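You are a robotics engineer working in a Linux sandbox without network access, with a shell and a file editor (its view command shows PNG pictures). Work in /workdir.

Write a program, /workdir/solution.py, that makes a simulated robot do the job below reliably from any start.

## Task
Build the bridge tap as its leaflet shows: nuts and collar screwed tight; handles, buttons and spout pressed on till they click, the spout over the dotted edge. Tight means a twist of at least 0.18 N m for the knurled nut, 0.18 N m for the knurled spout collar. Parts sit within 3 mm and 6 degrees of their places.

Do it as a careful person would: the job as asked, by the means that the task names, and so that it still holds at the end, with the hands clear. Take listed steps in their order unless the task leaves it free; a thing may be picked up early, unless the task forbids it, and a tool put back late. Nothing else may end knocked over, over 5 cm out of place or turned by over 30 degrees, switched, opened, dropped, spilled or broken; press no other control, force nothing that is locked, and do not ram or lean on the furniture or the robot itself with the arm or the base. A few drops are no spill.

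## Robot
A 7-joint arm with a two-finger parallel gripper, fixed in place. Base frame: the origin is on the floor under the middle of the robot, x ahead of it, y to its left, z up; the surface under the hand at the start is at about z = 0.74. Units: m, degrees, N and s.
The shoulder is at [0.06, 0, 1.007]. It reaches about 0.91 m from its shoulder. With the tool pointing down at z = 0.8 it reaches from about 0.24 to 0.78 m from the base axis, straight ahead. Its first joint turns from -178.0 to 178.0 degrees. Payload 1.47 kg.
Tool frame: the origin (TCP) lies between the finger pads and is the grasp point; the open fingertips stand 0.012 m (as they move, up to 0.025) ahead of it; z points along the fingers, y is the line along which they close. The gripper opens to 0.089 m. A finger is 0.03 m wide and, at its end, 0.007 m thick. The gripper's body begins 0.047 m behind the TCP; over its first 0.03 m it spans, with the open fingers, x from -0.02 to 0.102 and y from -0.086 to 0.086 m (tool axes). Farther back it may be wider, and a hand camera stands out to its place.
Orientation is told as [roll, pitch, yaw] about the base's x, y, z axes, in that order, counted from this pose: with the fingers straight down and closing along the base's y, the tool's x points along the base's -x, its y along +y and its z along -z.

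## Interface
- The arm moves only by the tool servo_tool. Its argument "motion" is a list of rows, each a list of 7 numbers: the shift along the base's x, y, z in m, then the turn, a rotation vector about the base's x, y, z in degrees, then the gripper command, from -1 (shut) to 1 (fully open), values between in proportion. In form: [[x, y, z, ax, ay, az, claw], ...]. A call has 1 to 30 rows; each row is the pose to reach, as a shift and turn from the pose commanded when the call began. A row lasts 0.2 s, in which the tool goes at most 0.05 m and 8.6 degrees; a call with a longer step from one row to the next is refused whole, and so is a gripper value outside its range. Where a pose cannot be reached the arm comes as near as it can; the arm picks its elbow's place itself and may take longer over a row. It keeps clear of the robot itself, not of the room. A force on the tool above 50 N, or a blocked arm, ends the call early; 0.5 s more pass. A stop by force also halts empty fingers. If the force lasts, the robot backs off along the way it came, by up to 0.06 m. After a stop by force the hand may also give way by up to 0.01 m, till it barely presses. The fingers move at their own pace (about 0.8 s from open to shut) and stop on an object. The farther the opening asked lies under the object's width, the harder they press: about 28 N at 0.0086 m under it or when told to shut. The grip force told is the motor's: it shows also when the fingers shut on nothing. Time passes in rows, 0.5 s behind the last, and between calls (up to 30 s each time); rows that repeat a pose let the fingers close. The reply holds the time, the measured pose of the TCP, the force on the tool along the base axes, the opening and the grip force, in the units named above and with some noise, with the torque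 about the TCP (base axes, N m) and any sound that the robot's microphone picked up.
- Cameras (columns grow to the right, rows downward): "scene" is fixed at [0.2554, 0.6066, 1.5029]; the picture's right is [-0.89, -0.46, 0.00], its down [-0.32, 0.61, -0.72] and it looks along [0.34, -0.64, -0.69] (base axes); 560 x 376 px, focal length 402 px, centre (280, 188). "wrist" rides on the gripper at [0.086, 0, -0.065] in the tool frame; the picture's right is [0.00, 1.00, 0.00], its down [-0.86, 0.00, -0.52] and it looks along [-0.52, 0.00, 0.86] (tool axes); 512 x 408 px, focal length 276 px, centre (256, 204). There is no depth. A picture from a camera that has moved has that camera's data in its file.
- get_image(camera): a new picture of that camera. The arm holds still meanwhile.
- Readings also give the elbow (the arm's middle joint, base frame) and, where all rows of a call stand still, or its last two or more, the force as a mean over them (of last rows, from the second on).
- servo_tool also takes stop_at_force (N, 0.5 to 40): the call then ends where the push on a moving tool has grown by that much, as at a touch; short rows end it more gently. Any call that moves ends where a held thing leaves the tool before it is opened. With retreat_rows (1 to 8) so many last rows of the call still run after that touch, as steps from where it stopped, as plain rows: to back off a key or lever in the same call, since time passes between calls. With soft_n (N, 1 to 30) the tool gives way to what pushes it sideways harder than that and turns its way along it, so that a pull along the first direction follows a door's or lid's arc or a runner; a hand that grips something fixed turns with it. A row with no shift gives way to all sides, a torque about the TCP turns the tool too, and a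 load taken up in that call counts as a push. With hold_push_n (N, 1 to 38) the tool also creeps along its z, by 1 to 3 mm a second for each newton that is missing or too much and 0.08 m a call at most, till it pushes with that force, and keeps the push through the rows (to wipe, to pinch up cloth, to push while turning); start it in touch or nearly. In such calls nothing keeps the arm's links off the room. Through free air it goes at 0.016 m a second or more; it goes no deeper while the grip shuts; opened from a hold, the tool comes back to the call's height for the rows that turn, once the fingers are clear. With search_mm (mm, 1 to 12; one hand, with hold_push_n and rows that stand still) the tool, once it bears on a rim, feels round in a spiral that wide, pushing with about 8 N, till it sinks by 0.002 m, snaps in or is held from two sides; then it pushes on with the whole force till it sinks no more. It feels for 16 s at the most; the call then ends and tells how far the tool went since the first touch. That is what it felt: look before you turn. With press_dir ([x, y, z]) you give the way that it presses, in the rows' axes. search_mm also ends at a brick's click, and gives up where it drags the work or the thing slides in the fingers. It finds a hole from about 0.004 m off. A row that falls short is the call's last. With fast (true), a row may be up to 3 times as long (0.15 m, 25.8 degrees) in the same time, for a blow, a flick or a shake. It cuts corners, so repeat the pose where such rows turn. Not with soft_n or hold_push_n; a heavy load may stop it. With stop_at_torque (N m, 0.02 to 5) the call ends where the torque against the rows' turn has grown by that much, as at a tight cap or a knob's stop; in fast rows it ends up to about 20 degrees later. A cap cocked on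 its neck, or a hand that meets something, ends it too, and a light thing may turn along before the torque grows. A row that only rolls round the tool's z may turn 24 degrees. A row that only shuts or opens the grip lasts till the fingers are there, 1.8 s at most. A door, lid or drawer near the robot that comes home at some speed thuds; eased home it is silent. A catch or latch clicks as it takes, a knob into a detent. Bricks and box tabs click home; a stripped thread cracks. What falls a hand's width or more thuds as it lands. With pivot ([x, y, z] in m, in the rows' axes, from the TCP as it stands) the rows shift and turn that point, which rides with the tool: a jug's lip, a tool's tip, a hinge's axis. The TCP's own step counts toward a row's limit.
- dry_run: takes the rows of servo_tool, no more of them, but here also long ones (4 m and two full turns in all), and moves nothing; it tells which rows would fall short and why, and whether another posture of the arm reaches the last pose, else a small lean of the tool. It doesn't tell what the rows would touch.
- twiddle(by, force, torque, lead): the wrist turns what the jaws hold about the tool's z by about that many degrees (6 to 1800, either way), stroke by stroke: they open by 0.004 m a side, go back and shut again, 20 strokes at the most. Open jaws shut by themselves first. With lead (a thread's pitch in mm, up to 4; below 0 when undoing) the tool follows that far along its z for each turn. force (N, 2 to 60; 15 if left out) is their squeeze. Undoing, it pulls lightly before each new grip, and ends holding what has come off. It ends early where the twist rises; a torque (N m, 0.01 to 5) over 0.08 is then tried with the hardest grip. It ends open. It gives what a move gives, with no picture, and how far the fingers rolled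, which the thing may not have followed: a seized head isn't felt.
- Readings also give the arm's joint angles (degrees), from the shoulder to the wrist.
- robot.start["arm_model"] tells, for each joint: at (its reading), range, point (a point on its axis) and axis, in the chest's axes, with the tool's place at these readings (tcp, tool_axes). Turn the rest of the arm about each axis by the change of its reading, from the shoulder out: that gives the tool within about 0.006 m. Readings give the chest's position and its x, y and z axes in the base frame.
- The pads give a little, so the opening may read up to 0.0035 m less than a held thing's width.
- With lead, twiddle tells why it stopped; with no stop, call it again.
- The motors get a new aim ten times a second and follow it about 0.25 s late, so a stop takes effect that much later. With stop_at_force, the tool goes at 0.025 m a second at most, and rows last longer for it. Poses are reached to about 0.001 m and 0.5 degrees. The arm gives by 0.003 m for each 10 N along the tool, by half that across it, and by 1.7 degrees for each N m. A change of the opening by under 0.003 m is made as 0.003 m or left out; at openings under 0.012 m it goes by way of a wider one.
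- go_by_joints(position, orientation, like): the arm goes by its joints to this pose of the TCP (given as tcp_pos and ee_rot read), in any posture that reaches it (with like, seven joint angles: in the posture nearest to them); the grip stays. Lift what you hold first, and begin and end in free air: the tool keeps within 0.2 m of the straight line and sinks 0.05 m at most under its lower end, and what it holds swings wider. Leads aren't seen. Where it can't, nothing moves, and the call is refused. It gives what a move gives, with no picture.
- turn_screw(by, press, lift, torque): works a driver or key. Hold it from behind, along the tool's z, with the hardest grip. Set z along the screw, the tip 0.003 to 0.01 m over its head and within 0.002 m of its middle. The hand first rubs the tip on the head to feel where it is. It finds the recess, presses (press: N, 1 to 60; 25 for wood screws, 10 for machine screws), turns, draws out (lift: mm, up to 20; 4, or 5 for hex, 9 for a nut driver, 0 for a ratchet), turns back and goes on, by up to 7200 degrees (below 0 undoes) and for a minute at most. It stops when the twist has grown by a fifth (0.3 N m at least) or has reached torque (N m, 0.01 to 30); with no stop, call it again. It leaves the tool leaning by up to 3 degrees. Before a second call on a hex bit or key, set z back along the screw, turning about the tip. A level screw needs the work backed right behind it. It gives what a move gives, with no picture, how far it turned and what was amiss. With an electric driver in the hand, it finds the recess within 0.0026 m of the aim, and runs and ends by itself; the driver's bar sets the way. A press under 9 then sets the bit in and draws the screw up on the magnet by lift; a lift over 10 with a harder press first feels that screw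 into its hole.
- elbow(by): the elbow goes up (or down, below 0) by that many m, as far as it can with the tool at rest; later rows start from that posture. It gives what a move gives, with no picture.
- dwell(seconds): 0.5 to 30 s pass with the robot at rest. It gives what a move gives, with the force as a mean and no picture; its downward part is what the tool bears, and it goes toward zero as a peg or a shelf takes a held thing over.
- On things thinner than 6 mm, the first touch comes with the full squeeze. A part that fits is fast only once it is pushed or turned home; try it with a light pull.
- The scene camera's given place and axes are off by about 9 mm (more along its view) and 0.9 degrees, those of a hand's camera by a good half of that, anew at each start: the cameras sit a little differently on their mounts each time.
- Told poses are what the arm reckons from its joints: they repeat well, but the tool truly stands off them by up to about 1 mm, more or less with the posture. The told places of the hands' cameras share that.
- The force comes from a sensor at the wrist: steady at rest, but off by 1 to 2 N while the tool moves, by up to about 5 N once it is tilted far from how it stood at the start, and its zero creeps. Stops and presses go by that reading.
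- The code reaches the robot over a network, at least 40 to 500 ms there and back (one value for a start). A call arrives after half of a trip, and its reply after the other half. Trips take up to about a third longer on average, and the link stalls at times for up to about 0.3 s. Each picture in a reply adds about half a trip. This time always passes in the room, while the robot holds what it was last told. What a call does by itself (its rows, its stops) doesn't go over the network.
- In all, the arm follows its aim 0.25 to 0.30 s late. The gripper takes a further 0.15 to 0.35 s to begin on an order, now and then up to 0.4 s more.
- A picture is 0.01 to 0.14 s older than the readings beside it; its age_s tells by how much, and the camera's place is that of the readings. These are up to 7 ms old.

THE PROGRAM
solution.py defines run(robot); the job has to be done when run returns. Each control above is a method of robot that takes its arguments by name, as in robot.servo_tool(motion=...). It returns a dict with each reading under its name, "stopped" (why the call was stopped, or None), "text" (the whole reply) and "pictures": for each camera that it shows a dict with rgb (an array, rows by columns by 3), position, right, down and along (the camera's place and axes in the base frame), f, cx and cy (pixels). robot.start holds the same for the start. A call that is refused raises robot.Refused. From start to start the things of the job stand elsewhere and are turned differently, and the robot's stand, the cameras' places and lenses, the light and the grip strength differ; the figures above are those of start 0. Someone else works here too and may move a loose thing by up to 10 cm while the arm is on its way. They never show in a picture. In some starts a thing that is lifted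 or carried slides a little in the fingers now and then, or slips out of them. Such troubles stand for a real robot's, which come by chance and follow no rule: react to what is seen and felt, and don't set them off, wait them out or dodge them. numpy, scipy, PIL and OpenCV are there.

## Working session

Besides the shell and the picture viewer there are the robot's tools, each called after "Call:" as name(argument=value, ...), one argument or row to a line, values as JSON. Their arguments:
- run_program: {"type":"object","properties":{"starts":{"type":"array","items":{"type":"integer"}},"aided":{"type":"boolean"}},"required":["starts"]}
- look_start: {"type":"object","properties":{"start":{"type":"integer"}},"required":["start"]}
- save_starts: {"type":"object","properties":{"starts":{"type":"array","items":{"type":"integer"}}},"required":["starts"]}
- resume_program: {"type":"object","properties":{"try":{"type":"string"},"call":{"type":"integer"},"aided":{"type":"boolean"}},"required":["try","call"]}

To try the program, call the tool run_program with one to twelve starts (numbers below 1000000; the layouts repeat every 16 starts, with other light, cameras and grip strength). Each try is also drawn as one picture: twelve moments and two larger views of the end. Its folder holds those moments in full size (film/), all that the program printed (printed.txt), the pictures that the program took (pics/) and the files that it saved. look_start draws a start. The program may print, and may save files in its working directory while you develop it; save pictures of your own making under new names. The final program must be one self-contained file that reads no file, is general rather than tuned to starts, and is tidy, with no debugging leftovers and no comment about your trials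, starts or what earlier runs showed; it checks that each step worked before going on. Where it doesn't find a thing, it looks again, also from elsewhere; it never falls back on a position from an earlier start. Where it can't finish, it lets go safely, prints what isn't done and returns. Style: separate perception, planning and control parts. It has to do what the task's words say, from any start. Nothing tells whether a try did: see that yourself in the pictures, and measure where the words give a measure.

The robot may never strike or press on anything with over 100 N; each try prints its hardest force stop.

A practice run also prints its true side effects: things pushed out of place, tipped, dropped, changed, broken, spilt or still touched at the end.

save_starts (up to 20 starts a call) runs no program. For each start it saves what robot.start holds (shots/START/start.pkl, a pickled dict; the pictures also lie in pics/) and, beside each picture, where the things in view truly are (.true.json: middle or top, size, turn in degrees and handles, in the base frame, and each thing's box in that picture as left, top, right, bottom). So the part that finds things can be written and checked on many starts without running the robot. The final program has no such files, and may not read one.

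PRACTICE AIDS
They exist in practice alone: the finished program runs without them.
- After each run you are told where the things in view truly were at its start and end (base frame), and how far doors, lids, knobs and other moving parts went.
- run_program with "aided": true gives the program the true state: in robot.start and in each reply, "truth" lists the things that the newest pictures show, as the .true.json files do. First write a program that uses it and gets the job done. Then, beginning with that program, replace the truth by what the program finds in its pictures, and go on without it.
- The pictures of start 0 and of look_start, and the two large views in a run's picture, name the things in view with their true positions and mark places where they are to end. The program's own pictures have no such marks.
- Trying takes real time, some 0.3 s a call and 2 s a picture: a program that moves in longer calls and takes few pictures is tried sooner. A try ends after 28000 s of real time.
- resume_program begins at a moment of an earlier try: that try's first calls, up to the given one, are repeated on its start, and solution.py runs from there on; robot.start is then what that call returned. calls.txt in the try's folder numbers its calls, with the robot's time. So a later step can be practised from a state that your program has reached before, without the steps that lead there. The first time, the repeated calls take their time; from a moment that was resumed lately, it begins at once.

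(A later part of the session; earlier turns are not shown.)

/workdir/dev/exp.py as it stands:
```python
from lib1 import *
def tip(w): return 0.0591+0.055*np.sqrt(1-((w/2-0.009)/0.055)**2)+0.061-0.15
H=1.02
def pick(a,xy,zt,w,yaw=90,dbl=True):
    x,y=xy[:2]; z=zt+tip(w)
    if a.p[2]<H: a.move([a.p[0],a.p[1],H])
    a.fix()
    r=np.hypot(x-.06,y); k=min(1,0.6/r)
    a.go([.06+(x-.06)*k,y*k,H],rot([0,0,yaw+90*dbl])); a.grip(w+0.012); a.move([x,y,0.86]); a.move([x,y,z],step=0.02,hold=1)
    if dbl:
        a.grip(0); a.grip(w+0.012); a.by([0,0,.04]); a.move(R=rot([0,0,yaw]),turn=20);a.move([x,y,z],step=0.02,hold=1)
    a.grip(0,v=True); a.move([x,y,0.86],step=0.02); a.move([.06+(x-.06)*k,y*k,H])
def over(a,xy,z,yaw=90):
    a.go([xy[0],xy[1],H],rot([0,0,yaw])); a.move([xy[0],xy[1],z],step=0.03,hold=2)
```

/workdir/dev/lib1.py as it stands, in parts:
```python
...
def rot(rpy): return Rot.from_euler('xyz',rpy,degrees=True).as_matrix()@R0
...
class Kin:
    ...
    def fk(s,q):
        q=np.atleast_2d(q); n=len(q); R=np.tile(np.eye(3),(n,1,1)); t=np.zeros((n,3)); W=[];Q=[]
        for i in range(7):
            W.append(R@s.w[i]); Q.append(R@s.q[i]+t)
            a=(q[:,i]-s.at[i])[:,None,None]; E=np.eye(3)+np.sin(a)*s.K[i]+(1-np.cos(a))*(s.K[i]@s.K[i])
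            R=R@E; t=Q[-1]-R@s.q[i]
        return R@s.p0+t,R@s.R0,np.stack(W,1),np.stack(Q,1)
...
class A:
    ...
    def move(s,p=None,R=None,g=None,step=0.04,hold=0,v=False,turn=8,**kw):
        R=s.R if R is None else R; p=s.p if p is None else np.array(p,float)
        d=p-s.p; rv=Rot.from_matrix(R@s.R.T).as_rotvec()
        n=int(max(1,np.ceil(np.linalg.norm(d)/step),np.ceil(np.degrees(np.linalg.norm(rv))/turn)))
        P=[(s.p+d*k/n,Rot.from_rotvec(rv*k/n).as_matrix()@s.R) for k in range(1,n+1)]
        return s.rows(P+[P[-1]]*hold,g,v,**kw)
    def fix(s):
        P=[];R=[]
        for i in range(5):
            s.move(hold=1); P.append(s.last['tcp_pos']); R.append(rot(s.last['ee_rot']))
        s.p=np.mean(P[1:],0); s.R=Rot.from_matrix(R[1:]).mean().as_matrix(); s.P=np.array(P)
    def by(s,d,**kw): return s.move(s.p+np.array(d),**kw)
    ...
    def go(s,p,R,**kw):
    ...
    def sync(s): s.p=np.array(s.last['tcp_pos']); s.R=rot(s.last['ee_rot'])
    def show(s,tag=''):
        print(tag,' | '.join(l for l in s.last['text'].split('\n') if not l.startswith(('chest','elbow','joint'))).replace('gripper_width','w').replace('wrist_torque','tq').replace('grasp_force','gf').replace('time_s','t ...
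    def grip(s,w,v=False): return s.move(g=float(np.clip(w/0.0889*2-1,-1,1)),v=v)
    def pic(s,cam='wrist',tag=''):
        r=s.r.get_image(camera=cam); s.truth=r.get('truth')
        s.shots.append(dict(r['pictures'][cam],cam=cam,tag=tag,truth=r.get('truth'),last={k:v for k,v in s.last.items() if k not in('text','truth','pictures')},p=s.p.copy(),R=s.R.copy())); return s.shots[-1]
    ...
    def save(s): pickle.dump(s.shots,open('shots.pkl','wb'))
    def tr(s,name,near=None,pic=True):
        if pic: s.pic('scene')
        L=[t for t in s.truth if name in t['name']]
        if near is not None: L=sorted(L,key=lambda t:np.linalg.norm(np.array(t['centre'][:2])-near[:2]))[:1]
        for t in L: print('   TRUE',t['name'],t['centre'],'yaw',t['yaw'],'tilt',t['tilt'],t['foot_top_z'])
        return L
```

```bash
cd /workdir; d=$(ls -d runs/* | tail -1); echo $d; cat $d/log.txt | cut -c1-420; tail -1 $d/calls.txt
```

```text
runs/008_start2
[[ 0.5    -0.0499  1.1501]
 [ 0.5    -0.0499  1.1502]
 [ 0.5    -0.0499  1.1502]
 [ 0.5    -0.0499  1.1502]
 [ 0.5    -0.0499  1.1502]]
[ 0.5001 -0.1364  1.2145] [-0.0023  0.519  -0.8547]
[ 0.5001 -0.1364  1.2145] [-0.0024  0.519  -0.8547]
[ 0.5001 -0.1364  1.2145] [-0.0023  0.519  -0.8547]
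seat
 t: 33.6 | p: [0.5965, 0.2117, 0.7816] | r: [-0.3, 0.2, 90.0] | force: [0.5, 0.0, 0.4] | mean force: [0.37, -0.16, 0.28] | tq: [0.01, 0.09, -0.01] | w: 0.0235 | gf: 27.5
 t: 43.6 | p: [0.64, 0.0398, 0.8917] | r: [0.0, 0.1, 90.0] | force: [0.4, -0.3, 0.2] | tq: [0.02, 0.07, 0.0] | w: 0.0235 | gf: 27.8 | stopped in row 9: TOUCH
   TRUE valve seat [0.64, 0.039, 0.839] yaw -147.0 tilt 0 [0.834, 0.844]
seat
 t: 71.6 | p: [0.5967, -0.2219, 0.782] | r: [-0.2, 0.0, 90.0] | force: [0.5, -0.2, 0.6] | mean force: [0.28, -0.12, 0.56] | tq: [0.04, 0.07, 0.01] | w: 0.0231 | gf: 27.5
 t: 82.0 | p: [0.6399, -0.1404, 0.8895] | r: [-0.1, 0.0, 90.0] | force: [-0.1, -0.2, 0.6] | tq: [0.03, -0.03, 0.0] | w: 0.0231 | gf: 27.6 | stopped in row 13: TOUCH
   TRUE valve seat [0.64, 0.039, 0.839] yaw -147.0 tilt 0 [0.834, 0.844]
cart
 t: 109.9 | p: [0.5791, -0.2858, 0.8112] | r: [-0.1, -0.1, 90.1] | force: [0.3, -0.1, 0.8] | mean force: [0.35, -0.17, 0.54] | tq: [0.04, 0.05, 0.0] | w: 0.0082 | gf: 27.7
 t: 119.8 | p: [0.6401, 0.0404, 0.9207] | r: [0.1, 0.1, 90.1] | force: [0.5, -0.3, 0.7] | tq: [0.04, 0.07, 0.0] | w: 0.0082 | gf: 27.7 | stopped in row 8: TOUCH
   TRUE red tap cartridge [0.64, 0.04, 0.888] yaw 89.0 tilt 0 [0.861, 0.915]
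 t: 122.0 | p: [0.641, 0.0401, 0.9165] | r: [0.0, 0.0, 90.1] | force: [-5.0, -0.6, 13.2] | mean force: [-4.01, -0.17, 10.09] | tq: [-0.06, 0.3, 0.01] | w: 0.0082 | gf: 28.0
   TRUE red tap cartridge [0.641, 0.04, 0.884] yaw 89.0 tilt 1 [0.857, 0.911]
   TRUE red tap cartridge [0.641, 0.04, 0.884] yaw 89.0 tilt 1 [0.857, 0.911]
cart
 t: 149.3 | p: [0.5193, 0.2421, 0.811] | r: [0.0, -0.1, 89.9] | force: [0.0, 0.2, 0.3] | mean force: [0.13, 0.14, 0.4] | tq: [-0.03, 0.01, 0.0] | w: 0.0082 | gf: 27.9
 t: 159.6 | p: [0.6402, -0.1398, 0.9202] | r: [0.0, -0.2, 89.9] | force: [0.4, 0.1, 1.1] | tq: [0.0, 0.08, 0.0] | w: 0.0082 | gf: 27.9 | stopped in row 8: TOUCH
   TRUE blue tap cartridge [0.64, -0.14, 0.888] yaw -178.0 tilt 0 [0.861, 0.915]
 t: 161.8 | p: [0.6408, -0.1401, 0.9164] | r: [-0.2, -0.2, 89.9] | force: [-3.2, 0.6, 13.2] | mean force: [-3.35, 1.03, 10.3] | tq: [0.09, 0.32, -0.01] | w: 0.0082 | gf: 27.8
   TRUE blue tap cartridge [0.641, -0.14, 0.884] yaw -178.0 tilt 1 [0.857, 0.911]
   TRUE blue tap cartridge [0.641, -0.14, 0.884] yaw -178.0 tilt 1 [0.857, 0.911]
nut
 t: 190.3 | p: [0.5331, -0.0319, 0.7784] | r: [-0.1, 0.2, 90.3] | force: [-0.2, -0.2, 0.7] | mean force: [-0.14, -0.04, 0.76] | tq: [0.03, 0.01, 0.0] | w: 0.0364 | gf: 27.2
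 t: 201.9 | p: [0.6404, 0.04, 0.8958] | r: [-0.1, 0.2, 90.3] | force: [0.4, 0.5, 0.9] | tq: [-0.08, 0.08, -0.01] | w: 0.0364 | gf: 28.2 | stopped in row 20: TOUCH
   TRUE knurled nut [0.641, 0.04, 0.876] yaw 142.0 tilt 0 [0.87, 0.883]
 t: 233.7 | p: [0.6402, 0.0397, 0.8954] | r: [-0.3, 0.0, 0.1] | force: [0.1, 0.0, 0.6] | mean force: [0.2, 0.07, 0.55] | tq: [-0.01, 0.01, 0.01] | w: 0.0544 | gf: 0.0 | fingers rolled: 450.0 | strokes: 4
   TRUE knurled nut [0.641, 0.04, 0.876] yaw 50.0 tilt 0 [0.869, 0.882]
   TRUE red tap cartridge [0.641, 0.04, 0.884] yaw 89.0 tilt 0 [0.857, 0.911]
 t: 274.2 | p: [0.6396, 0.0397, 0.895] | r: [-0.3, 0.7, 90.1] | force: [0.0, -0.1, 0.5] | mean force: [0.14, 0.09, 0.4] | tq: [0.01, -0.01, 0.0] | w: 0.0544 | gf: 0.1 | fingers rolled: 450.0 | strokes: 4
   TRUE knurled nut [0.64, 0.04, 0.876] yaw -42.0 tilt 0 [0.869, 0.882]
   TRUE red tap cartridge [0.641, 0.04, 0.884] yaw 89.0 tilt 0 [0.857, 0.911]
 t: 306.2 | p: [0.641, 0.039, 0.8948] | r: [-0.7, 0.0, 0.1] | force: [0.5, -0.1, 0.4] | mean force: [0.38, 0.03, 0.65] | tq: [0.02, 0.07, 0.0] | w: 0.0541 | gf: 0.1 | fingers rolled: 450.0 | strokes: 4
   TRUE knurled nut [0.641, 0.039, 0.876] yaw -134.0 tilt 1 [0.869, 0.883]
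   TRUE red tap cartridge [0.641, 0.04, 0.884] yaw 88.0 tilt 1 [0.857, 0.911]
 t: 346.7 | p: [0.6404, 0.0391, 0.895] | r: [0.3, 0.9, 89.7] | force: [-0.1, 0.1, 0.5] | mean force: [-0.06, -0.14, 0.53] | tq: [-0.02, -0.01, 0.0] | w: 0.0541 | gf: 0.0 | fingers rolled: 450.0 | strokes: 4
   TRUE knurled nut [0.64, 0.04, 0.876] yaw 135.0 tilt 0 [0.869, 0.882]
   TRUE red tap cartridge [0.641, 0.04, 0.884] yaw 88.0 tilt 0 [0.857, 0.911]
 t: 387.6 | p: [0.6407, 0.0394, 0.8949] | r: [0.9, 0.2, 179.5] | force: [0.2, 0.1, 0.2] | mean force: [0.05, -0.01, 0.23] | tq: [-0.02, 0.02, 0.0] | w: 0.0541 | gf: 0.1 | fingers rolled: 450.0 | strokes: 4
   TRUE knurled nut [0.641, 0.039, 0.876] yaw 45.0 tilt 0 [0.869, 0.882]
   TRUE red tap cartridge [0.641, 0.04, 0.884] yaw 88.0 tilt 0 [0.857, 0.911]
nut
 t: 414.2 | p: [0.5658, 0.3051, 0.7789] | r: [0.1, 0.0, 90.0] | force: [-0.2, -0.3, 0.6] | mean force: [-0.11, 0.15, 0.63] | tq: [0.02, 0.0, 0.0] | w: 0.0367 | gf: 27.4
 t: 427.6 | p: [0.6399, -0.1401, 0.896] | r: [0.1, 0.0, 90.0] | force: [0.0, 0.0, 0.8] | tq: [-0.02, 0.02, 0.0] | w: 0.0367 | gf: 28.0 | stopped in row 20: TOUCH
   TRUE knurled nut [0.64, -0.14, 0.876] yaw -5.0 tilt 0 [0.87, 0.883]
 t: 458.4 | p: [0.64, -0.1395, 0.8956] | r: [-0.3, 0.2, -0.3] | force: [0.2, -0.1, 0.0] | mean force: [0.36, -0.29, 0.16] | tq: [0.01, 0.02, -0.02] | w: 0.0547 | gf: 0.0 | fingers rolled: 450.0 | strokes: 4
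   TRUE knurled nut [0.64, -0.14, 0.876] yaw -96.0 tilt 0 [0.87, 0.883]
   TRUE blue tap cartridge [0.641, -0.14, 0.884] yaw -178.0 tilt 0 [0.858, 0.911]
 t: 499.2 | p: [0.6414, -0.1398, 0.8952] | r: [0.3, -0.1, 89.5] | force: [0.1, 0.0, 0.3] | mean force: [0.12, 0.08, 0.2] | tq: [-0.02, 0.02, 0.0] | w: 0.0544 | gf: 0.1 | fingers rolled: 450.0 | strokes: 4
   TRUE knurled nut [0.641, -0.14, 0.876] yaw 170.0 tilt 1 [0.869, 0.883]
   TRUE blue tap cartridge [0.641, -0.14, 0.884] yaw -178.0 tilt 1 [0.857, 0.911]
 t: 531.2 | p: [0.6405, -0.1392, 0.8943] | r: [-0.4, 0.6, -0.6] | force: [0.0, -0.2, 0.1] | mean force: [-0.09, -0.11, 0.16] | tq: [0.02, -0.01, -0.01] | w: 0.0544 | gf: 0.1 | fingers rolled: 450.0 | strokes: 4
   TRUE knurled nut [0.641, -0.139, 0.876] yaw 79.0 tilt 1 [0.869, 0.883]
   TRUE blue tap cartridge [0.641, -0.14, 0.884] yaw -178.0 tilt 1 [0.857, 0.911]
 t: 571.9 | p: [0.6404, -0.1395, 0.8937] | r: [0.2, 0.5, 89.3] | force: [0.0, 0.1, 0.3] | mean force: [-0.08, -0.05, 0.46] | tq: [-0.02, 0.02, 0.0] | w: 0.0541 | gf: 0.0 | fingers rolled: 450.0 | strokes: 4
   TRUE knurled nut [0.641, -0.139, 0.876] yaw -14.0 tilt 1 [0.869, 0.883]
   TRUE blue tap cartridge [0.641, -0.14, 0.884] yaw -178.0 tilt 1 [0.857, 0.911]
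 t: 604.0 | p: [0.6407, -0.1397, 0.8936] | r: [-0.6, 0.2, -1.4] | force: [-0.1, -0.2, 0.2] | mean force: [0.03, -0.27, 0.29] | tq: [0.02, 0.0, -0.01] | w: 0.0541 | gf: 0.0 | fingers rolled: 450.0 | strokes: 4
   TRUE knurled nut [0.64, -0.14, 0.876] yaw -106.0 tilt 1 [0.869, 0.883]
   TRUE blue tap cartridge [0.641, -0.14, 0.884] yaw -178.0 tilt 1 [0.857, 0.911]
179 605.9 s servo_tool
```

```bash
cd /workdir; grep -n " 119.8 \| 82.0 " runs/008_start2/calls.txt; cat > solution.py <<'E'
import sys; sys.path.insert(0,'/workdir/dev')
from exp import *
def f(a,t=''): print(t,a.p,a.last['tcp_pos'],a.last['ee_rot'],a.last.get('mean force',a.last['force']),a.last['wrist_torque'],a.last['gripper_width'])
def run(robot):
    sys.stdout=open('log.txt','w',buffering=1)
    a=A(robot); print(robot.start.keys()); a.fix(); a.pic()
    for i in range(22):
        a.by([0,0,-.001],hold=3); f(a)
        if a.last['force'][2]>38: break
    a.tr('cart',[.64,.04]); a.pic()
    a.save()
E
```

```text
55:55 82.0 s servo_tool
80:80 119.8 s servo_tool
```

Call:
resume_program(
  try="runs/008_start2",
  call=80,
  aided=true,
)

```text
start 2: the program ran to its end; ended at 160 s after 30 calls; force stops 0; side effects: wt core0 is still touched; picture: runs/009_start2/film.png
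truly, at the start (base frame, m): valve seat middle [0.597, 0.212, 0.757], turned -136.0 degrees; red tap cartridge middle [0.579, -0.286, 0.779], turned 89.0 degrees; valve shroud middle [0.624, 0.13, 0.765], turned -162.0 degrees; valve seat middle [0.597, -0.222, 0.757], turned 11.0 degrees; blue tap cartridge middle [0.519, 0.242, 0.779], turned -178.0 degrees; valve shroud middle [0.734, -0.059, 0.765], turned -180.0 degrees; spout bush middle [0.788, 0.125, 0.746], turned -120.0 degrees; knurled nut middle [0.566, 0.305, 0.758], turned -5.0 degrees; cross handle middle [0.646, 0.279, 0.766], turned 145.0 degrees; red index button middle [0.524, -0.34, 0.76], turned -29.0 degrees; knurled nut middle [0.533, -0.032, 0.758], turned 142.0 degrees; cross handle middle [0.645, -0.315, 0.766], turned -90.0 degrees; blue index button middle [0.518, 0.107, 0.76], turned -29.0 degrees; knurled spout collar middle [0.528, 0.177, 0.762], turned 130.0 degrees; swan neck spout middle [0.728, -0.315, 0.863], turned 0.0 degrees; tap body middle [0.64, -0.05, 0.814], turned -90.0 degrees
truly, at the end (base frame, m): red tap cartridge middle [0.642, 0.04, 0.88], turned 89.0 degrees; valve shroud middle [0.624, 0.13, 0.765], turned -162.0 degrees; blue tap cartridge middle [0.519, 0.242, 0.779], turned -178.0 degrees; valve shroud middle [0.734, -0.059, 0.765], turned -180.0 degrees; spout bush middle [0.788, 0.125, 0.746], turned -120.0 degrees; knurled nut middle [0.567, 0.305, 0.758], turned -5.0 degrees; cross handle middle [0.646, 0.279, 0.766], turned 145.0 degrees; red index button middle [0.524, -0.34, 0.76], turned -29.0 degrees; knurled nut middle [0.533, -0.032, 0.758], turned 142.0 degrees; cross handle middle [0.645, -0.315, 0.766], turned -90.0 degrees; blue index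 button middle [0.518, 0.107, 0.76], turned -29.0 degrees; knurled spout collar middle [0.528, 0.177, 0.762], turned 130.0 degrees; swan neck spout middle [0.728, -0.315, 0.863], turned 0.0 degrees; tap body middle [0.641, -0.05, 0.814], turned -90.0 degrees; tap kit board middle [0.64, -0.05, 0.808], turned -90.0 degrees; tap leaflet middle [0.928, 0.035, 0.873], turned -87.0 degrees
```

```bash
cd /workdir; d=$(ls -d runs/* | tail -1); echo $d; cat $d/log.txt | cut -c1-420; tail -1 $d/calls.txt
```

```text
runs/009_start2
dict_keys(['stopped', 'text', 'time_s', 'tcp_pos', 'ee_rot', 'force', 'wrist_torque', 'gripper_width', 'grasp_force', 'joint angles', 'elbow', "joints allow a turn about the tool's z of", 'chest position', 'chest axes', 'stopped in row 8', 'truth', 'pictures', 'arm_model'])
 [0.6402 0.0402 0.9197] [0.6402, 0.0401, 0.9207] [0.1, 0.1, 90.1] [-0.21, -0.15, 2.52] [0.03, 0.07, 0.01] 0.0082
 [0.6402 0.0402 0.9187] [0.6402, 0.0401, 0.9207] [0.1, 0.1, 90.1] [-0.74, -0.18, 4.45] [-0.02, 0.11, 0.01] 0.0082
 [0.6402 0.0402 0.9177] [0.6402, 0.0401, 0.9207] [0.1, 0.1, 90.1] [-1.44, -0.15, 5.99] [0.0, 0.14, 0.01] 0.0082
 [0.6402 0.0402 0.9167] [0.6403, 0.0401, 0.9207] [0.1, 0.0, 90.1] [-1.94, -0.17, 7.3] [0.02, 0.17, 0.01] 0.0082
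 [0.6402 0.0402 0.9157] [0.6405, 0.0401, 0.9199] [0.1, 0.0, 90.1] [-1.83, 0.06, 7.76] [-0.05, 0.18, 0.01] 0.0082
 [0.6402 0.0402 0.9147] [0.6408, 0.0401, 0.9194] [0.1, 0.0, 90.1] [-1.73, -0.01, 7.88] [0.01, 0.19, 0.0] 0.0082
 [0.6402 0.0402 0.9137] [0.6411, 0.0402, 0.9191] [0.1, 0.0, 90.1] [-3.06, -0.05, 9.64] [0.04, 0.22, 0.01] 0.0082
 [0.6402 0.0402 0.9127] [0.6411, 0.0402, 0.9187] [0.1, 0.0, 90.1] [-3.24, -0.04, 9.74] [0.03, 0.21, 0.01] 0.0082
 [0.6402 0.0402 0.9117] [0.641, 0.0401, 0.9168] [0.0, 0.1, 90.1] [-1.84, -0.86, 8.55] [-0.01, 0.22, 0.01] 0.0082
 [0.6402 0.0402 0.9107] [0.6412, 0.04, 0.9167] [0.1, 0.0, 90.1] [-3.43, -0.19, 9.77] [0.01, 0.27, 0.0] 0.0082
 [0.6402 0.0402 0.9097] [0.6412, 0.04, 0.9166] [0.0, 0.0, 90.1] [-2.96, -0.85, 11.06] [0.04, 0.27, 0.01] 0.0082
 [0.6402 0.0402 0.9087] [0.6412, 0.04, 0.9166] [0.0, 0.1, 90.1] [-3.76, -0.9, 12.48] [-0.01, 0.32, 0.01] 0.0082
 [0.6402 0.0402 0.9077] [0.6413, 0.0401, 0.9166] [0.0, 0.1, 90.1] [-4.5, -0.88, 13.98] [-0.02, 0.32, 0.01] 0.0082
 [0.6402 0.0402 0.9067] [0.6412, 0.04, 0.9166] [-0.2, 0.0, 90.1] [-3.76, -0.19, 14.98] [-0.02, 0.32, 0.0] 0.0082
 [0.6402 0.0402 0.9057] [0.6413, 0.04, 0.9166] [-0.2, 0.0, 90.1] [-4.34, -0.22, 16.39] [0.0, 0.33, 0.0] 0.0082
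 [0.6402 0.0402 0.9047] [0.6414, 0.04, 0.9165] [-0.2, 0.0, 90.1] [-4.99, -0.23, 17.81] [0.02, 0.35, 0.01] 0.0082
 [0.6402 0.0402 0.9037] [0.6415, 0.0403, 0.9162] [-0.2, 0.0, 90.1] [-5.58, -0.26, 18.99] [0.0, 0.38, 0.01] 0.0082
 [0.6402 0.0402 0.9027] [0.6415, 0.0403, 0.9159] [-0.2, 0.0, 90.1] [-5.7, -0.22, 19.02] [0.01, 0.38, 0.01] 0.0082
 [0.6402 0.0402 0.9017] [0.6414, 0.0401, 0.9147] [-0.2, 0.0, 90.1] [-5.93, -0.05, 19.23] [-0.02, 0.38, 0.01] 0.0082
 [0.6402 0.0402 0.9007] [0.6414, 0.0403, 0.9136] [-0.2, 0.0, 90.1] [-6.28, 0.09, 19.5] [-0.03, 0.32, 0.01] 0.0082
 [0.6402 0.0402 0.8997] [0.6415, 0.0403, 0.9126] [-0.2, 0.0, 90.1] [-6.49, 0.01, 19.92] [0.0, 0.29, 0.01] 0.0082
 [0.6402 0.0402 0.8987] [0.6415, 0.0402, 0.9121] [-0.2, 0.0, 90.1] [-6.77, -0.03, 20.53] [-0.02, 0.31, 0.02] 0.0082
   TRUE red tap cartridge [0.642, 0.04, 0.88] yaw 89.0 tilt 1 [0.853, 0.907]
110 160.1 s get_image
```

```bash
cd /workdir; cat >> dev/exp.py <<'E'
def f(a,t=''): print(t,a.last['time_s'],a.p,a.last['tcp_pos'],a.last['ee_rot'],a.last.get('mean force',a.last['force']),a.last['wrist_torque'],a.last['gripper_width'],a.last['stopped'] or '',[l for l in a.last['text'].split('\n') if 'ound' in l or 'click' in l or 'heard' in l] or '')
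E
cat > solution.py <<'E'
import sys; sys.path.insert(0,'/workdir/dev')
from exp import *
def run(robot):
    sys.stdout=open('log.txt','w',buffering=1)
    a=A(robot); a.fix(); a.by([0,0,.03]); a.go([.64,.075,.94],rot([0,0,90]),g=-1)
    a.go([.6396,.04,.94],rot([0,0,90])); 
    a.by([0,0,-.018],hold=2); f(a)
    a.by([0,0,-.02],step=0.001,stop_at_force=3); f(a)
    for F in (5,10,15,20,25,30,35):
        a.move(hold=12,hold_push_n=F,soft_n=2); f(a,F); a.tr('red tap')
    a.grip(.03); f(a);a.by([0,0,.03]); f(a); a.tr('red tap'); a.tr('body',pic=False)
    a.save()
E
```

```text
(no output)
```

Call:
resume_program(
  try="runs/008_start2",
  call=80,
  aided=true,
)

```text
start 2: the program ran to its end; ended at 161 s after 27 calls; force stops 0; side effects: none; picture: runs/010_start2/film.png
truly, at the start (base frame, m): valve seat middle [0.597, 0.212, 0.757], turned -136.0 degrees; red tap cartridge middle [0.579, -0.286, 0.779], turned 89.0 degrees; valve shroud middle [0.624, 0.13, 0.765], turned -162.0 degrees; valve seat middle [0.597, -0.222, 0.757], turned 11.0 degrees; blue tap cartridge middle [0.519, 0.242, 0.779], turned -178.0 degrees; valve shroud middle [0.734, -0.059, 0.765], turned -180.0 degrees; spout bush middle [0.788, 0.125, 0.746], turned -120.0 degrees; knurled nut middle [0.566, 0.305, 0.758], turned -5.0 degrees; cross handle middle [0.646, 0.279, 0.766], turned 145.0 degrees; red index button middle [0.524, -0.34, 0.76], turned -29.0 degrees; knurled nut middle [0.533, -0.032, 0.758], turned 142.0 degrees; cross handle middle [0.645, -0.315, 0.766], turned -90.0 degrees; blue index button middle [0.518, 0.107, 0.76], turned -29.0 degrees; knurled spout collar middle [0.528, 0.177, 0.762], turned 130.0 degrees; swan neck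 spout middle [0.728, -0.315, 0.863], turned 0.0 degrees; tap body middle [0.64, -0.05, 0.814], turned -90.0 degrees
truly, at the end (base frame, m): red tap cartridge middle [0.64, 0.04, 0.871], turned 88.0 degrees; valve shroud middle [0.624, 0.13, 0.765], turned -162.0 degrees; blue tap cartridge middle [0.519, 0.242, 0.779], turned -178.0 degrees; valve shroud middle [0.734, -0.059, 0.765], turned -180.0 degrees; spout bush middle [0.788, 0.125, 0.746], turned -120.0 degrees; knurled nut middle [0.566, 0.305, 0.758], turned -5.0 degrees; cross handle middle [0.646, 0.279, 0.766], turned 145.0 degrees; red index button middle [0.524, -0.34, 0.76], turned -29.0 degrees; knurled nut middle [0.533, -0.032, 0.758], turned 142.0 degrees; cross handle middle [0.645, -0.315, 0.766], turned -90.0 degrees; blue index button middle [0.518, 0.107, 0.76], turned -29.0 degrees; knurled spout collar middle [0.528, 0.177, 0.762], turned 130.0 degrees; swan neck spout middle [0.728, -0.315, 0.863], turned 0.0 degrees; tap body middle [0.64, -0.05, 0.814], turned -90.0 degrees; tap kit board middle [0.64, -0.05, 0.808], turned -90.0 degrees; tap leaflet middle [0.928, 0.035, 0.873], turned -87.0 degrees
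```

```bash
cd /workdir; d=$(ls -d runs/* | tail -1); echo $d; cat $d/log.txt | cut -c1-420; tail -1 $d/calls.txt
```

```text
runs/010_start2
 130.2 [0.6396 0.04   0.922 ] [0.6398, 0.0401, 0.9214] [0.0, -0.2, 90.0] [0.17, 0.08, -0.03] [-0.03, -0.02, 0.0] 0.0082  
 t: 131.9 | p: [0.6402, 0.0401, 0.9208] | r: [0.0, -0.2, 90.0] | force: [0.0, 0.5, 0.8] | tq: [-0.05, -0.01, 0.01] | w: 0.0082 | gf: 28.1 | stopped in row 5: TOUCH
 131.9 [0.6402 0.0401 0.9208] [0.6402, 0.0401, 0.9208] [0.0, -0.2, 90.0] [0.0, 0.5, 0.8] [-0.05, -0.01, 0.01] 0.0082 stopped in row 5: the force on the tool changed by as much as was asked; the commanded pose now lies on the row's line, as far along as the tool got 
5 135.2 [0.6403 0.0401 0.9208] [0.6403, 0.0401, 0.9208] [0.0, -0.2, 90.0] [-1.65, 0.45, 4.38] [-0.1, 0.06, 0.0] 0.0082  
   TRUE red tap cartridge [0.64, 0.04, 0.888] yaw 89.0 tilt 0 [0.861, 0.915]
10 138.9 [0.6404 0.04   0.9189] [0.6404, 0.04, 0.9189] [-0.4, -0.2, 90.0] [-1.96, 0.17, 8.51] [-0.05, 0.06, 0.01] 0.0082  
   TRUE red tap cartridge [0.641, 0.04, 0.886] yaw 89.0 tilt 0 [0.859, 0.913]
15 142.5 [0.6401 0.04   0.9167] [0.6401, 0.04, 0.9167] [-0.7, -0.2, 90.0] [-1.67, -0.11, 13.57] [0.02, 0.13, 0.0] 0.0082  
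   TRUE red tap cartridge [0.641, 0.04, 0.884] yaw 89.0 tilt 0 [0.857, 0.911]
20 146.1 [0.6401 0.0399 0.9106] [0.6401, 0.0399, 0.9106] [-0.6, -0.4, 90.0] [-1.37, -0.02, 17.52] [0.0, 0.05, 0.0] 0.0082  
   TRUE red tap cartridge [0.641, 0.04, 0.878] yaw 89.0 tilt 1 [0.851, 0.905]
25 149.7 [0.6403 0.0401 0.9029] [0.6403, 0.0401, 0.9029] [-0.9, -0.4, 90.0] [-1.58, -0.17, 21.87] [0.01, 0.19, 0.01] 0.0082  
   TRUE red tap cartridge [0.641, 0.04, 0.871] yaw 88.0 tilt 0 [0.844, 0.898]
30 153.4 [0.6401 0.0397 0.8991] [0.6401, 0.0397, 0.8991] [-1.1, -0.4, 90.0] [-1.55, -0.23, 28.14] [0.02, 0.21, 0.0] 0.0082  
   TRUE red tap cartridge [0.641, 0.04, 0.871] yaw 88.0 tilt 0 [0.844, 0.898]
35 157.1 [0.6399 0.0397 0.899 ] [0.6399, 0.0397, 0.899] [-1.4, -0.5, 90.0] [-1.59, -0.3, 34.09] [-0.04, 0.23, 0.0] 0.0082  
   TRUE red tap cartridge [0.641, 0.04, 0.871] yaw 88.0 tilt 1 [0.844, 0.898]
 159.7 [0.6399 0.0397 0.899 ] [0.6397, 0.0397, 0.8991] [-1.3, -0.4, 90.0] [0.24, -0.01, 0.75] [0.0, 0.02, -0.01] 0.0296  
 160.7 [0.6399 0.0397 0.929 ] [0.632, 0.0401, 0.9024] [0.3, -0.1, 90.0] [0.3, 0.2, 0.4] [-0.03, 0.04, 0.0] 0.0296  
   TRUE red tap cartridge [0.64, 0.04, 0.871] yaw 88.0 tilt 1 [0.844, 0.898]
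   TRUE tap body [0.64, -0.05, 0.814] yaw -90.0 tilt 0 [0.752, 0.876]
107 160.8 s get_image
```

```bash
cd /workdir
cat >> dev/exp.py <<'E'
KP=np.array([1500,1500,1000,1000,1000,800,800.])
def give(a,F):
    p,R,W,Q=a.k.fk(a.q); J=np.c_[np.cross(W[0],p[0]-Q[0]),W[0]].T
    d=J@((J[:3].T@F)/KP); z=R[0][:,2]; d[:3]+=0.00015*F+0.00015*z*(z@F); return d
def touch(a,dz,F=3,step=0.002):
    p0,R=a.p.copy(),a.R; a.move(p0+[0,0,dz],step=step,stop_at_force=F) if False else None
    n=int(np.ceil(abs(dz)/step)); rows=[[0,0,dz*k/n,0,0,0,a.g] for k in range(1,n+1)]
    a.last=a.r.servo_tool(motion=rows,stop_at_force=F); a.p=p0+[0,0,dz]
    if a.last['stopped']: a.p[2]=a.last['tcp_pos'][2]
    f(a,'touch')
def press(a,Fs,name=None,dst=None):
    p0,R0=a.p.copy(),a.R
    for F in Fs:
        d=give(a,np.array([0,0,-F])); p=np.r_[p0[:2],a.last['tcp_pos'][2]]
        a.move(p+d[:3],Rot.from_rotvec(d[3:]).as_matrix()@R0,step=0.003,hold=3); f(a,'F%d'%F)
        if name: a.tr(name,dst)
    a.move(np.r_[p0[:2],a.last['tcp_pos'][2]],R0,step=0.006,hold=2); f(a,'relax')
E
cat > solution.py <<'E'
import sys; sys.path.insert(0,'/workdir/dev')
from exp import *
def run(robot):
    sys.stdout=open('log.txt','w',buffering=1)
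    a=A(robot); a.fix(); a.by([0,0,.03]);  a.fix()
    RED,BLUE=np.array([.64,.04]),np.array([.64,-.14])
    over(a,RED,.93); touch(a,-.02); press(a,[10,20,25,30,30,30]); a.grip(.03); a.by([0,0,.04]); a.tr('red tap')
    pick(a,[0.519,0.242],.752+.031,.008); over(a,BLUE,.866+.031+.025+.005)
    touch(a,-.02); press(a,[10,20,25,30,30,30]); a.grip(.03); a.by([0,0,.04]); a.tr('blue tap')
    for src,dst in (([0.533,-0.032],RED),([0.566,0.305],BLUE)):
        print('nut'); pick(a,src,.752+.002,.036); over(a,dst,.868+.035+.027)
        touch(a,-.06);a.tr('nut',dst)
        for i in range(6):
            a.last=robot.twiddle(by=360,force=20,lead=1.5,torque=0.25); a.sync(); a.show(); a.tr('nut',dst)
            if a.last['fingers rolled']<350: break
        a.by([0,0,.05]); a.pic()
    a.save()
E
```

```text
(no output)
```

Call:
resume_program(
  try="runs/008_start2",
  call=80,
  aided=true,
)

```text
start 2: the program ran to its end; ended at 506 s after 119 calls; force stops 1, the hardest at 50 N; side effects: none; picture: runs/011_start2/film.png
truly, at the start (base frame, m): valve seat middle [0.597, 0.212, 0.757], turned -136.0 degrees; red tap cartridge middle [0.579, -0.286, 0.779], turned 89.0 degrees; valve shroud middle [0.624, 0.13, 0.765], turned -162.0 degrees; valve seat middle [0.597, -0.222, 0.757], turned 11.0 degrees; blue tap cartridge middle [0.519, 0.242, 0.779], turned -178.0 degrees; valve shroud middle [0.734, -0.059, 0.765], turned -180.0 degrees; spout bush middle [0.788, 0.125, 0.746], turned -120.0 degrees; knurled nut middle [0.566, 0.305, 0.758], turned -5.0 degrees; cross handle middle [0.646, 0.279, 0.766], turned 145.0 degrees; red index button middle [0.524, -0.34, 0.76], turned -29.0 degrees; knurled nut middle [0.533, -0.032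, 0.758], turned 142.0 degrees; cross handle middle [0.645, -0.315, 0.766], turned -90.0 degrees; blue index button middle [0.518, 0.107, 0.76], turned -29.0 degrees; knurled spout collar middle [0.528, 0.177, 0.762], turned 130.0 degrees; swan neck spout middle [0.728, -0.315, 0.863], turned 0.0 degrees; tap body middle [0.64, -0.05, 0.814], turned -90.0 degrees
truly, at the end (base frame, m): red tap cartridge middle [0.64, 0.04, 0.871], turned 89.0 degrees; valve shroud middle [0.624, 0.13, 0.765], turned -162.0 degrees; blue tap cartridge middle [0.64, -0.14, 0.871], turned -177.0 degrees; valve shroud middle [0.734, -0.059, 0.765], turned -180.0 degrees; spout bush middle [0.788, 0.125, 0.746], turned -120.0 degrees; knurled nut middle [0.64, -0.14, 0.862], turned -16.0 degrees; cross handle middle [0.646, 0.279, 0.766], turned 145.0 degrees; red index button middle [0.524, -0.34, 0.76], turned -29.0 degrees; knurled nut middle [0.64, 0.04, 0.862], turned 34.0 degrees; cross handle middle [0.645, -0.315, 0.766], turned -90.0 degrees; blue index button middle [0.518, 0.107, 0.76], turned -29.0 degrees; knurled spout collar middle [0.528, 0.177, 0.762], turned 130.0 degrees; swan neck spout middle [0.728, -0.315, 0.863], turned 0.0 degrees; tap body middle [0.64, -0.05, 0.814], turned -90.0 degrees; tap kit board middle [0.64, -0.05, 0.808], turned -90.0 degrees; tap leaflet middle [0.928, 0.035, 0.873], turned -87.0 degrees
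```

```bash
cd /workdir; d=$(ls -d runs/* | tail -1); echo $d; cat $d/log.txt | cut -c1-420 | sed 's/the force on the tool changed.*/TOUCH/'; tail -1 $d/calls.txt
```

```text
runs/011_start2
touch 137.3 [0.64   0.04   0.9204] [0.6405, 0.0399, 0.9204] [0.1, 0.1, 90.1] [0.7, -0.4, 1.1] [0.08, 0.06, 0.02] 0.0082 stopped in row 7: TOUCH
F10 139.2 [0.6381 0.04   0.9135] [0.6399, 0.0397, 0.9194] [-0.1, -0.1, 90.2] [0.95, 0.35, 8.46] [0.06, 0.0, 0.01] 0.0082  
F20 141.2 [0.6361 0.04   0.9056] [0.6397, 0.0399, 0.9164] [-0.1, 0.1, 90.1] [1.84, 0.26, 13.52] [0.01, -0.01, 0.0] 0.0082  
F25 143.1 [0.6351 0.04   0.8992] [0.6397, 0.0398, 0.913] [0.1, 0.0, 90.1] [0.2, -0.05, 16.92] [0.0, 0.0, 0.01] 0.0082  
F30 145.0 [0.6341 0.04   0.8924] [0.6391, 0.04, 0.9074] [-0.1, 0.0, 90.1] [2.6, 0.27, 18.32] [-0.02, 0.01, 0.01] 0.0082  
F30 146.8 [0.634  0.0399 0.8868] [0.6393, 0.0401, 0.903] [-0.1, 0.0, 90.1] [1.15, -0.26, 19.98] [0.05, 0.01, 0.01] 0.0082  
F30 148.6 [0.6339 0.0399 0.8825] [0.6394, 0.0401, 0.9029] [-0.2, 0.0, 90.1] [-2.06, -0.39, 26.41] [0.02, 0.04, 0.0] 0.0082  
relax 150.5 [0.64   0.04   0.9029] [0.6395, 0.0401, 0.9029] [0.1, -0.1, 90.1] [0.27, -0.26, 1.2] [0.03, 0.0, 0.0] 0.0082  
   TRUE red tap cartridge [0.64, 0.04, 0.871] yaw 89.0 tilt 0 [0.844, 0.898]
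 t: 177.4 | p: [0.5195, 0.2416, 0.8076] | r: [0.0, 0.1, 89.9] | force: [-0.1, -0.1, 0.3] | mean force: [-0.12, -0.02, 0.27] | tq: [0.02, 0.0, 0.0] | w: 0.0082 | gf: 28.0
touch 187.8 [ 0.64  -0.14   0.917] [0.6401, -0.1407, 0.917] [0.0, 0.1, 89.9] [1.0, 0.4, 0.8] [-0.09, 0.07, -0.01] 0.0082 stopped in row 8: TOUCH
F10 189.8 [ 0.6382 -0.1393  0.9102] [0.64, -0.1406, 0.9167] [-0.1, 0.1, 89.8] [0.08, -0.48, 9.33] [-0.08, 0.05, -0.01] 0.0082  
F20 191.7 [ 0.6365 -0.1387  0.903 ] [0.6397, -0.1403, 0.9133] [-0.1, 0.0, 89.8] [2.1, -1.06, 12.76] [-0.07, 0.02, 0.02] 0.0082  
F25 193.7 [ 0.6355 -0.1384  0.8962] [0.6398, -0.1404, 0.9105] [-0.2, 0.0, 89.8] [-0.44, -0.34, 18.65] [-0.01, 0.06, 0.0] 0.0082  
F30 195.6 [ 0.6346 -0.138   0.89  ] [0.6395, -0.1401, 0.9053] [-0.1, 0.3, 89.7] [1.33, -0.69, 19.66] [0.0, 0.05, -0.01] 0.0082  
F30 197.3 [ 0.6345 -0.138   0.8848] [0.6397, -0.1401, 0.9006] [-0.1, 0.2, 89.7] [0.75, -0.38, 19.36] [-0.03, 0.01, 0.0] 0.0082  
F30 199.1 [ 0.6344 -0.138   0.8802] [0.6398, -0.1401, 0.8994] [-0.2, 0.2, 89.7] [-1.82, 0.4, 24.82] [0.03, 0.15, -0.01] 0.0082  
relax 201.0 [ 0.64   -0.14    0.8994] [0.6399, -0.1402, 0.8994] [0.1, 0.1, 89.7] [-1.51, -0.88, 0.98] [0.02, 0.04, -0.01] 0.0082  
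   TRUE blue tap cartridge [0.64, -0.14, 0.871] yaw -177.0 tilt 0 [0.844, 0.898]
nut
 t: 219.5 | p: [0.5324, -0.0318, 0.8071] | r: [0.2, 1.2, -179.9] | force: [0.4, 0.0, 0.3] | tq: [0.01, 0.08, 0.0] | w: 0.0476 | gf: 0.0 | stops so far: 1, the hardest at 50 N | stopped in row 5: the force on the tool passed its limit at 50 N (the readings are from after the stop); the commanded pose is now the measured one
 t: 229.3 | p: [0.5335, -0.0317, 0.778] | r: [-0.1, -0.4, 90.1] | force: [1.0, 0.4, 0.7] | mean force: [0.85, 0.44, 0.44] | tq: [-0.04, 0.12, 0.0] | w: 0.0364 | gf: 27.7 | stops so far: 1, the hardest at 50 N
touch 241.6 [0.64   0.04   0.8879] [0.6404, 0.0401, 0.8879] [-0.1, -0.4, 90.1] [-0.4, -0.3, -0.6] [-0.01, 0.06, 0.0] 0.0364 stopped in row 23: TOUCH
   TRUE knurled nut [0.64, 0.04, 0.868] yaw 142.0 tilt 0 [0.862, 0.875]
 t: 272.1 | p: [0.64, 0.0398, 0.8878] | r: [-0.3, 0.2, 90.1] | force: [0.1, 0.2, 0.5] | mean force: [0.02, 0.18, 0.49] | tq: [-0.04, 0.02, -0.01] | w: 0.0547 | gf: 0.1 | stops so far: 1, the hardest at 50 N | fingers rolled: 360.0 | strokes: 4
   TRUE knurled nut [0.64, 0.04, 0.866] yaw 144.0 tilt 0 [0.859, 0.872]
 t: 302.4 | p: [0.64, 0.0398, 0.886] | r: [-0.7, 0.2, 90.1] | force: [0.4, -0.1, -0.1] | mean force: [0.31, -0.04, 0.16] | tq: [0.02, 0.06, 0.0] | w: 0.0547 | gf: 0.1 | stops so far: 1, the hardest at 50 N | fingers rolled: 360.0 | strokes: 4
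   TRUE knurled nut [0.64, 0.04, 0.864] yaw 144.0 tilt 0 [0.858, 0.871]
 t: 333.5 | p: [0.6395, 0.0396, 0.8846] | r: [-1.3, 0.2, 90.0] | force: [0.5, 0.0, 0.0] | mean force: [0.67, -0.14, 0.21] | tq: [-0.01, 0.08, -0.01] | w: 0.0547 | gf: 0.0 | stops so far: 1, the hardest at 50 N | fingers rolled: 360.0 | strokes: 4
   TRUE knurled nut [0.64, 0.04, 0.863] yaw 143.0 tilt 0 [0.856, 0.869]
 t: 359.0 | p: [0.6394, 0.0395, 0.8843] | r: [-0.4, 1.4, 166.5] | force: [0.0, 0.2, 0.1] | mean force: [0.07, 0.31, 0.47] | tq: [-0.04, 0.0, -0.01] | w: 0.0558 | gf: 0.1 | stops so far: 1, the hardest at 50 N | fingers rolled: 92.0 | strokes: 4 | stopped: the twist at the wrist rose to the torque asked for
   TRUE knurled nut [0.64, 0.04, 0.862] yaw 34.0 tilt 0 [0.856, 0.869]
nut
 t: 385.1 | p: [0.5655, 0.3046, 0.779] | r: [0.1, -0.2, 90.0] | force: [0.0, 0.2, 0.4] | mean force: [0.15, 0.11, 0.37] | tq: [-0.04, 0.02, -0.01] | w: 0.0367 | gf: 28.2 | stops so far: 1, the hardest at 50 N
touch 399.0 [ 0.64   -0.14    0.8874] [0.6397, -0.1404, 0.8874] [0.1, -0.2, 90.0] [0.3, -0.2, 0.8] [0.02, 0.06, -0.01] 0.0367 stopped in row 23: TOUCH
   TRUE knurled nut [0.64, -0.14, 0.867] yaw -5.0 tilt 0 [0.86, 0.873]
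 t: 429.3 | p: [0.6401, -0.1401, 0.8856] | r: [0.3, -0.3, 89.7] | force: [0.3, 0.4, 0.1] | mean force: [0.33, 0.19, 0.02] | tq: [-0.06, 0.05, 0.0] | w: 0.0547 | gf: 0.0 | stops so far: 1, the hardest at 50 N | fingers rolled: 360.0 | strokes: 4
   TRUE knurled nut [0.64, -0.14, 0.865] yaw -6.0 tilt 0 [0.859, 0.872]
 t: 459.8 | p: [0.6399, -0.1404, 0.8845] | r: [0.4, -0.7, 89.5] | force: [-0.2, 0.1, 0.3] | mean force: [0.14, -0.11, 0.3] | tq: [-0.02, -0.02, 0.0] | w: 0.0547 | gf: 0.1 | stops so far: 1, the hardest at 50 N | fingers rolled: 360.0 | strokes: 4
   TRUE knurled nut [0.64, -0.14, 0.864] yaw -6.0 tilt 0 [0.857, 0.87]
 t: 490.4 | p: [0.6399, -0.1408, 0.8829] | r: [0.4, -0.9, 89.2] | force: [-0.2, 0.1, 0.7] | mean force: [-0.18, -0.04, 0.66] | tq: [-0.03, -0.02, 0.0] | w: 0.0547 | gf: 0.1 | stops so far: 1, the hardest at 50 N | fingers rolled: 360.0 | strokes: 4
   TRUE knurled nut [0.64, -0.14, 0.862] yaw -7.0 tilt 0 [0.856, 0.869]
 t: 503.5 | p: [0.6399, -0.1413, 0.883] | r: [0.5, -0.6, 84.5] | force: [0.1, -0.2, 0.9] | mean force: [0.07, -0.37, 1.06] | tq: [0.02, 0.02, 0.0] | w: 0.0547 | gf: 0.1 | stops so far: 1, the hardest at 50 N | fingers rolled: 1.0 | strokes: 2 | stopped: the twist at the wrist rose to the torque asked for
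   TRUE knurled nut [0.64, -0.14, 0.862] yaw -16.0 tilt 0 [0.856, 0.869]
199 505.6 s get_image
```

```bash
cd /workdir
cat > solution.py <<'E'
import sys; sys.path.insert(0,'/workdir/dev')
from exp import *
def run(robot):
    sys.stdout=open('log.txt','w',buffering=1)
    a=A(robot); a.fix(); a.by([0,0,.03]);  a.fix()
    RED,BLUE=np.array([.64,.04]),np.array([.64,-.14])
    for src,dst,yaw in (([0.624,0.13],RED,-90),([0.734,-0.059],BLUE,180)):
        print('shroud'); pick(a,src,.752+.003,.044,yaw,False); over(a,dst,.9+.003+.027,180); a.pic(tag='shroud')
        touch(a,-.06);a.tr('shroud',dst); press(a,[6,12],'shroud',dst); a.grip(.056); a.by([0,0,.06]); a.pic(tag='on'); a.tr('shroud',dst,False)
    for src,dst,yaw in (([0.646,0.279],RED,-125),([0.645,-0.315],BLUE,90)):
        print('handle'); pick(a,src,.752+.023,.021,yaw,False); over(a,dst,.9+.023+.028,180); a.pic(tag='handle')
        touch(a,-.03);a.tr('handle',dst); press(a,[6,12,18,24,30,36],'handle',dst); a.grip(.035); a.by([0,0,.04]); a.pic(tag='on'); a.tr('handle',dst,False)
    for src,dst,yaw in (([0.524,-0.34],RED,90),([0.518,0.107],BLUE,-90)):
        print('button'); pick(a,src,.752+.006,.021,yaw,False); over(a,dst,.92+.006+.028,180); a.pic(tag='button')
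        touch(a,-.03);a.tr('button',dst); press(a,[6,12,18,24,30],'button',dst); a.grip(.035); a.by([0,0,.04]); a.pic(tag='on'); a.tr('button',dst,False)
    a.save()
E
```

```text
(no output)
```

Call:
resume_program(
  try="runs/011_start2",
  call=199,
  aided=true,
)

```text
start 2: the program ran to its end; ended at 778 s after 195 calls; force stops 1, the hardest at 50 N; side effects: none; picture: runs/012_start2/film.png
truly, at the start (base frame, m): valve seat middle [0.597, 0.212, 0.757], turned -136.0 degrees; red tap cartridge middle [0.579, -0.286, 0.779], turned 89.0 degrees; valve shroud middle [0.624, 0.13, 0.765], turned -162.0 degrees; valve seat middle [0.597, -0.222, 0.757], turned 11.0 degrees; blue tap cartridge middle [0.519, 0.242, 0.779], turned -178.0 degrees; valve shroud middle [0.734, -0.059, 0.765], turned -180.0 degrees; spout bush middle [0.788, 0.125, 0.746], turned -120.0 degrees; knurled nut middle [0.566, 0.305, 0.758], turned -5.0 degrees; cross handle middle [0.646, 0.279, 0.766], turned 145.0 degrees; red index button middle [0.524, -0.34, 0.76], turned -29.0 degrees; knurled nut middle [0.533, -0.032, 0.758], turned 142.0 degrees; cross handle middle [0.645, -0.315, 0.766], turned -90.0 degrees; blue index button middle [0.518, 0.107, 0.76], turned -29.0 degrees; knurled spout collar middle [0.528, 0.177, 0.762], turned 130.0 degrees; swan neck spout middle [0.728, -0.315, 0.863], turned 0.0 degrees; tap body middle [0.64, -0.05, 0.814], turned -90.0 degrees
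truly, at the end (base frame, m): valve shroud middle [0.64, 0.04, 0.865], turned 107.0 degrees; valve shroud middle [0.64, -0.14, 0.865], turned -180.0 degrees; spout bush middle [0.788, 0.125, 0.746], turned -120.0 degrees; cross handle middle [0.64, 0.04, 0.896], turned 90.0 degrees; red index button middle [0.64, 0.04, 0.912], turned 61.0 degrees; cross handle middle [0.64, -0.14, 0.896], turned 0.0 degrees; blue index button middle [0.64, -0.14, 0.912], turned -120.0 degrees; knurled spout collar middle [0.528, 0.177, 0.762], turned 130.0 degrees; swan neck spout middle [0.728, -0.315, 0.863], turned 0.0 degrees; tap body middle [0.64, -0.05, 0.814], turned -90.0 degrees; tap kit board middle [0.64, -0.05, 0.808], turned -90.0 degrees; tap leaflet middle [0.928, 0.035, 0.873], turned -87.0 degrees
```

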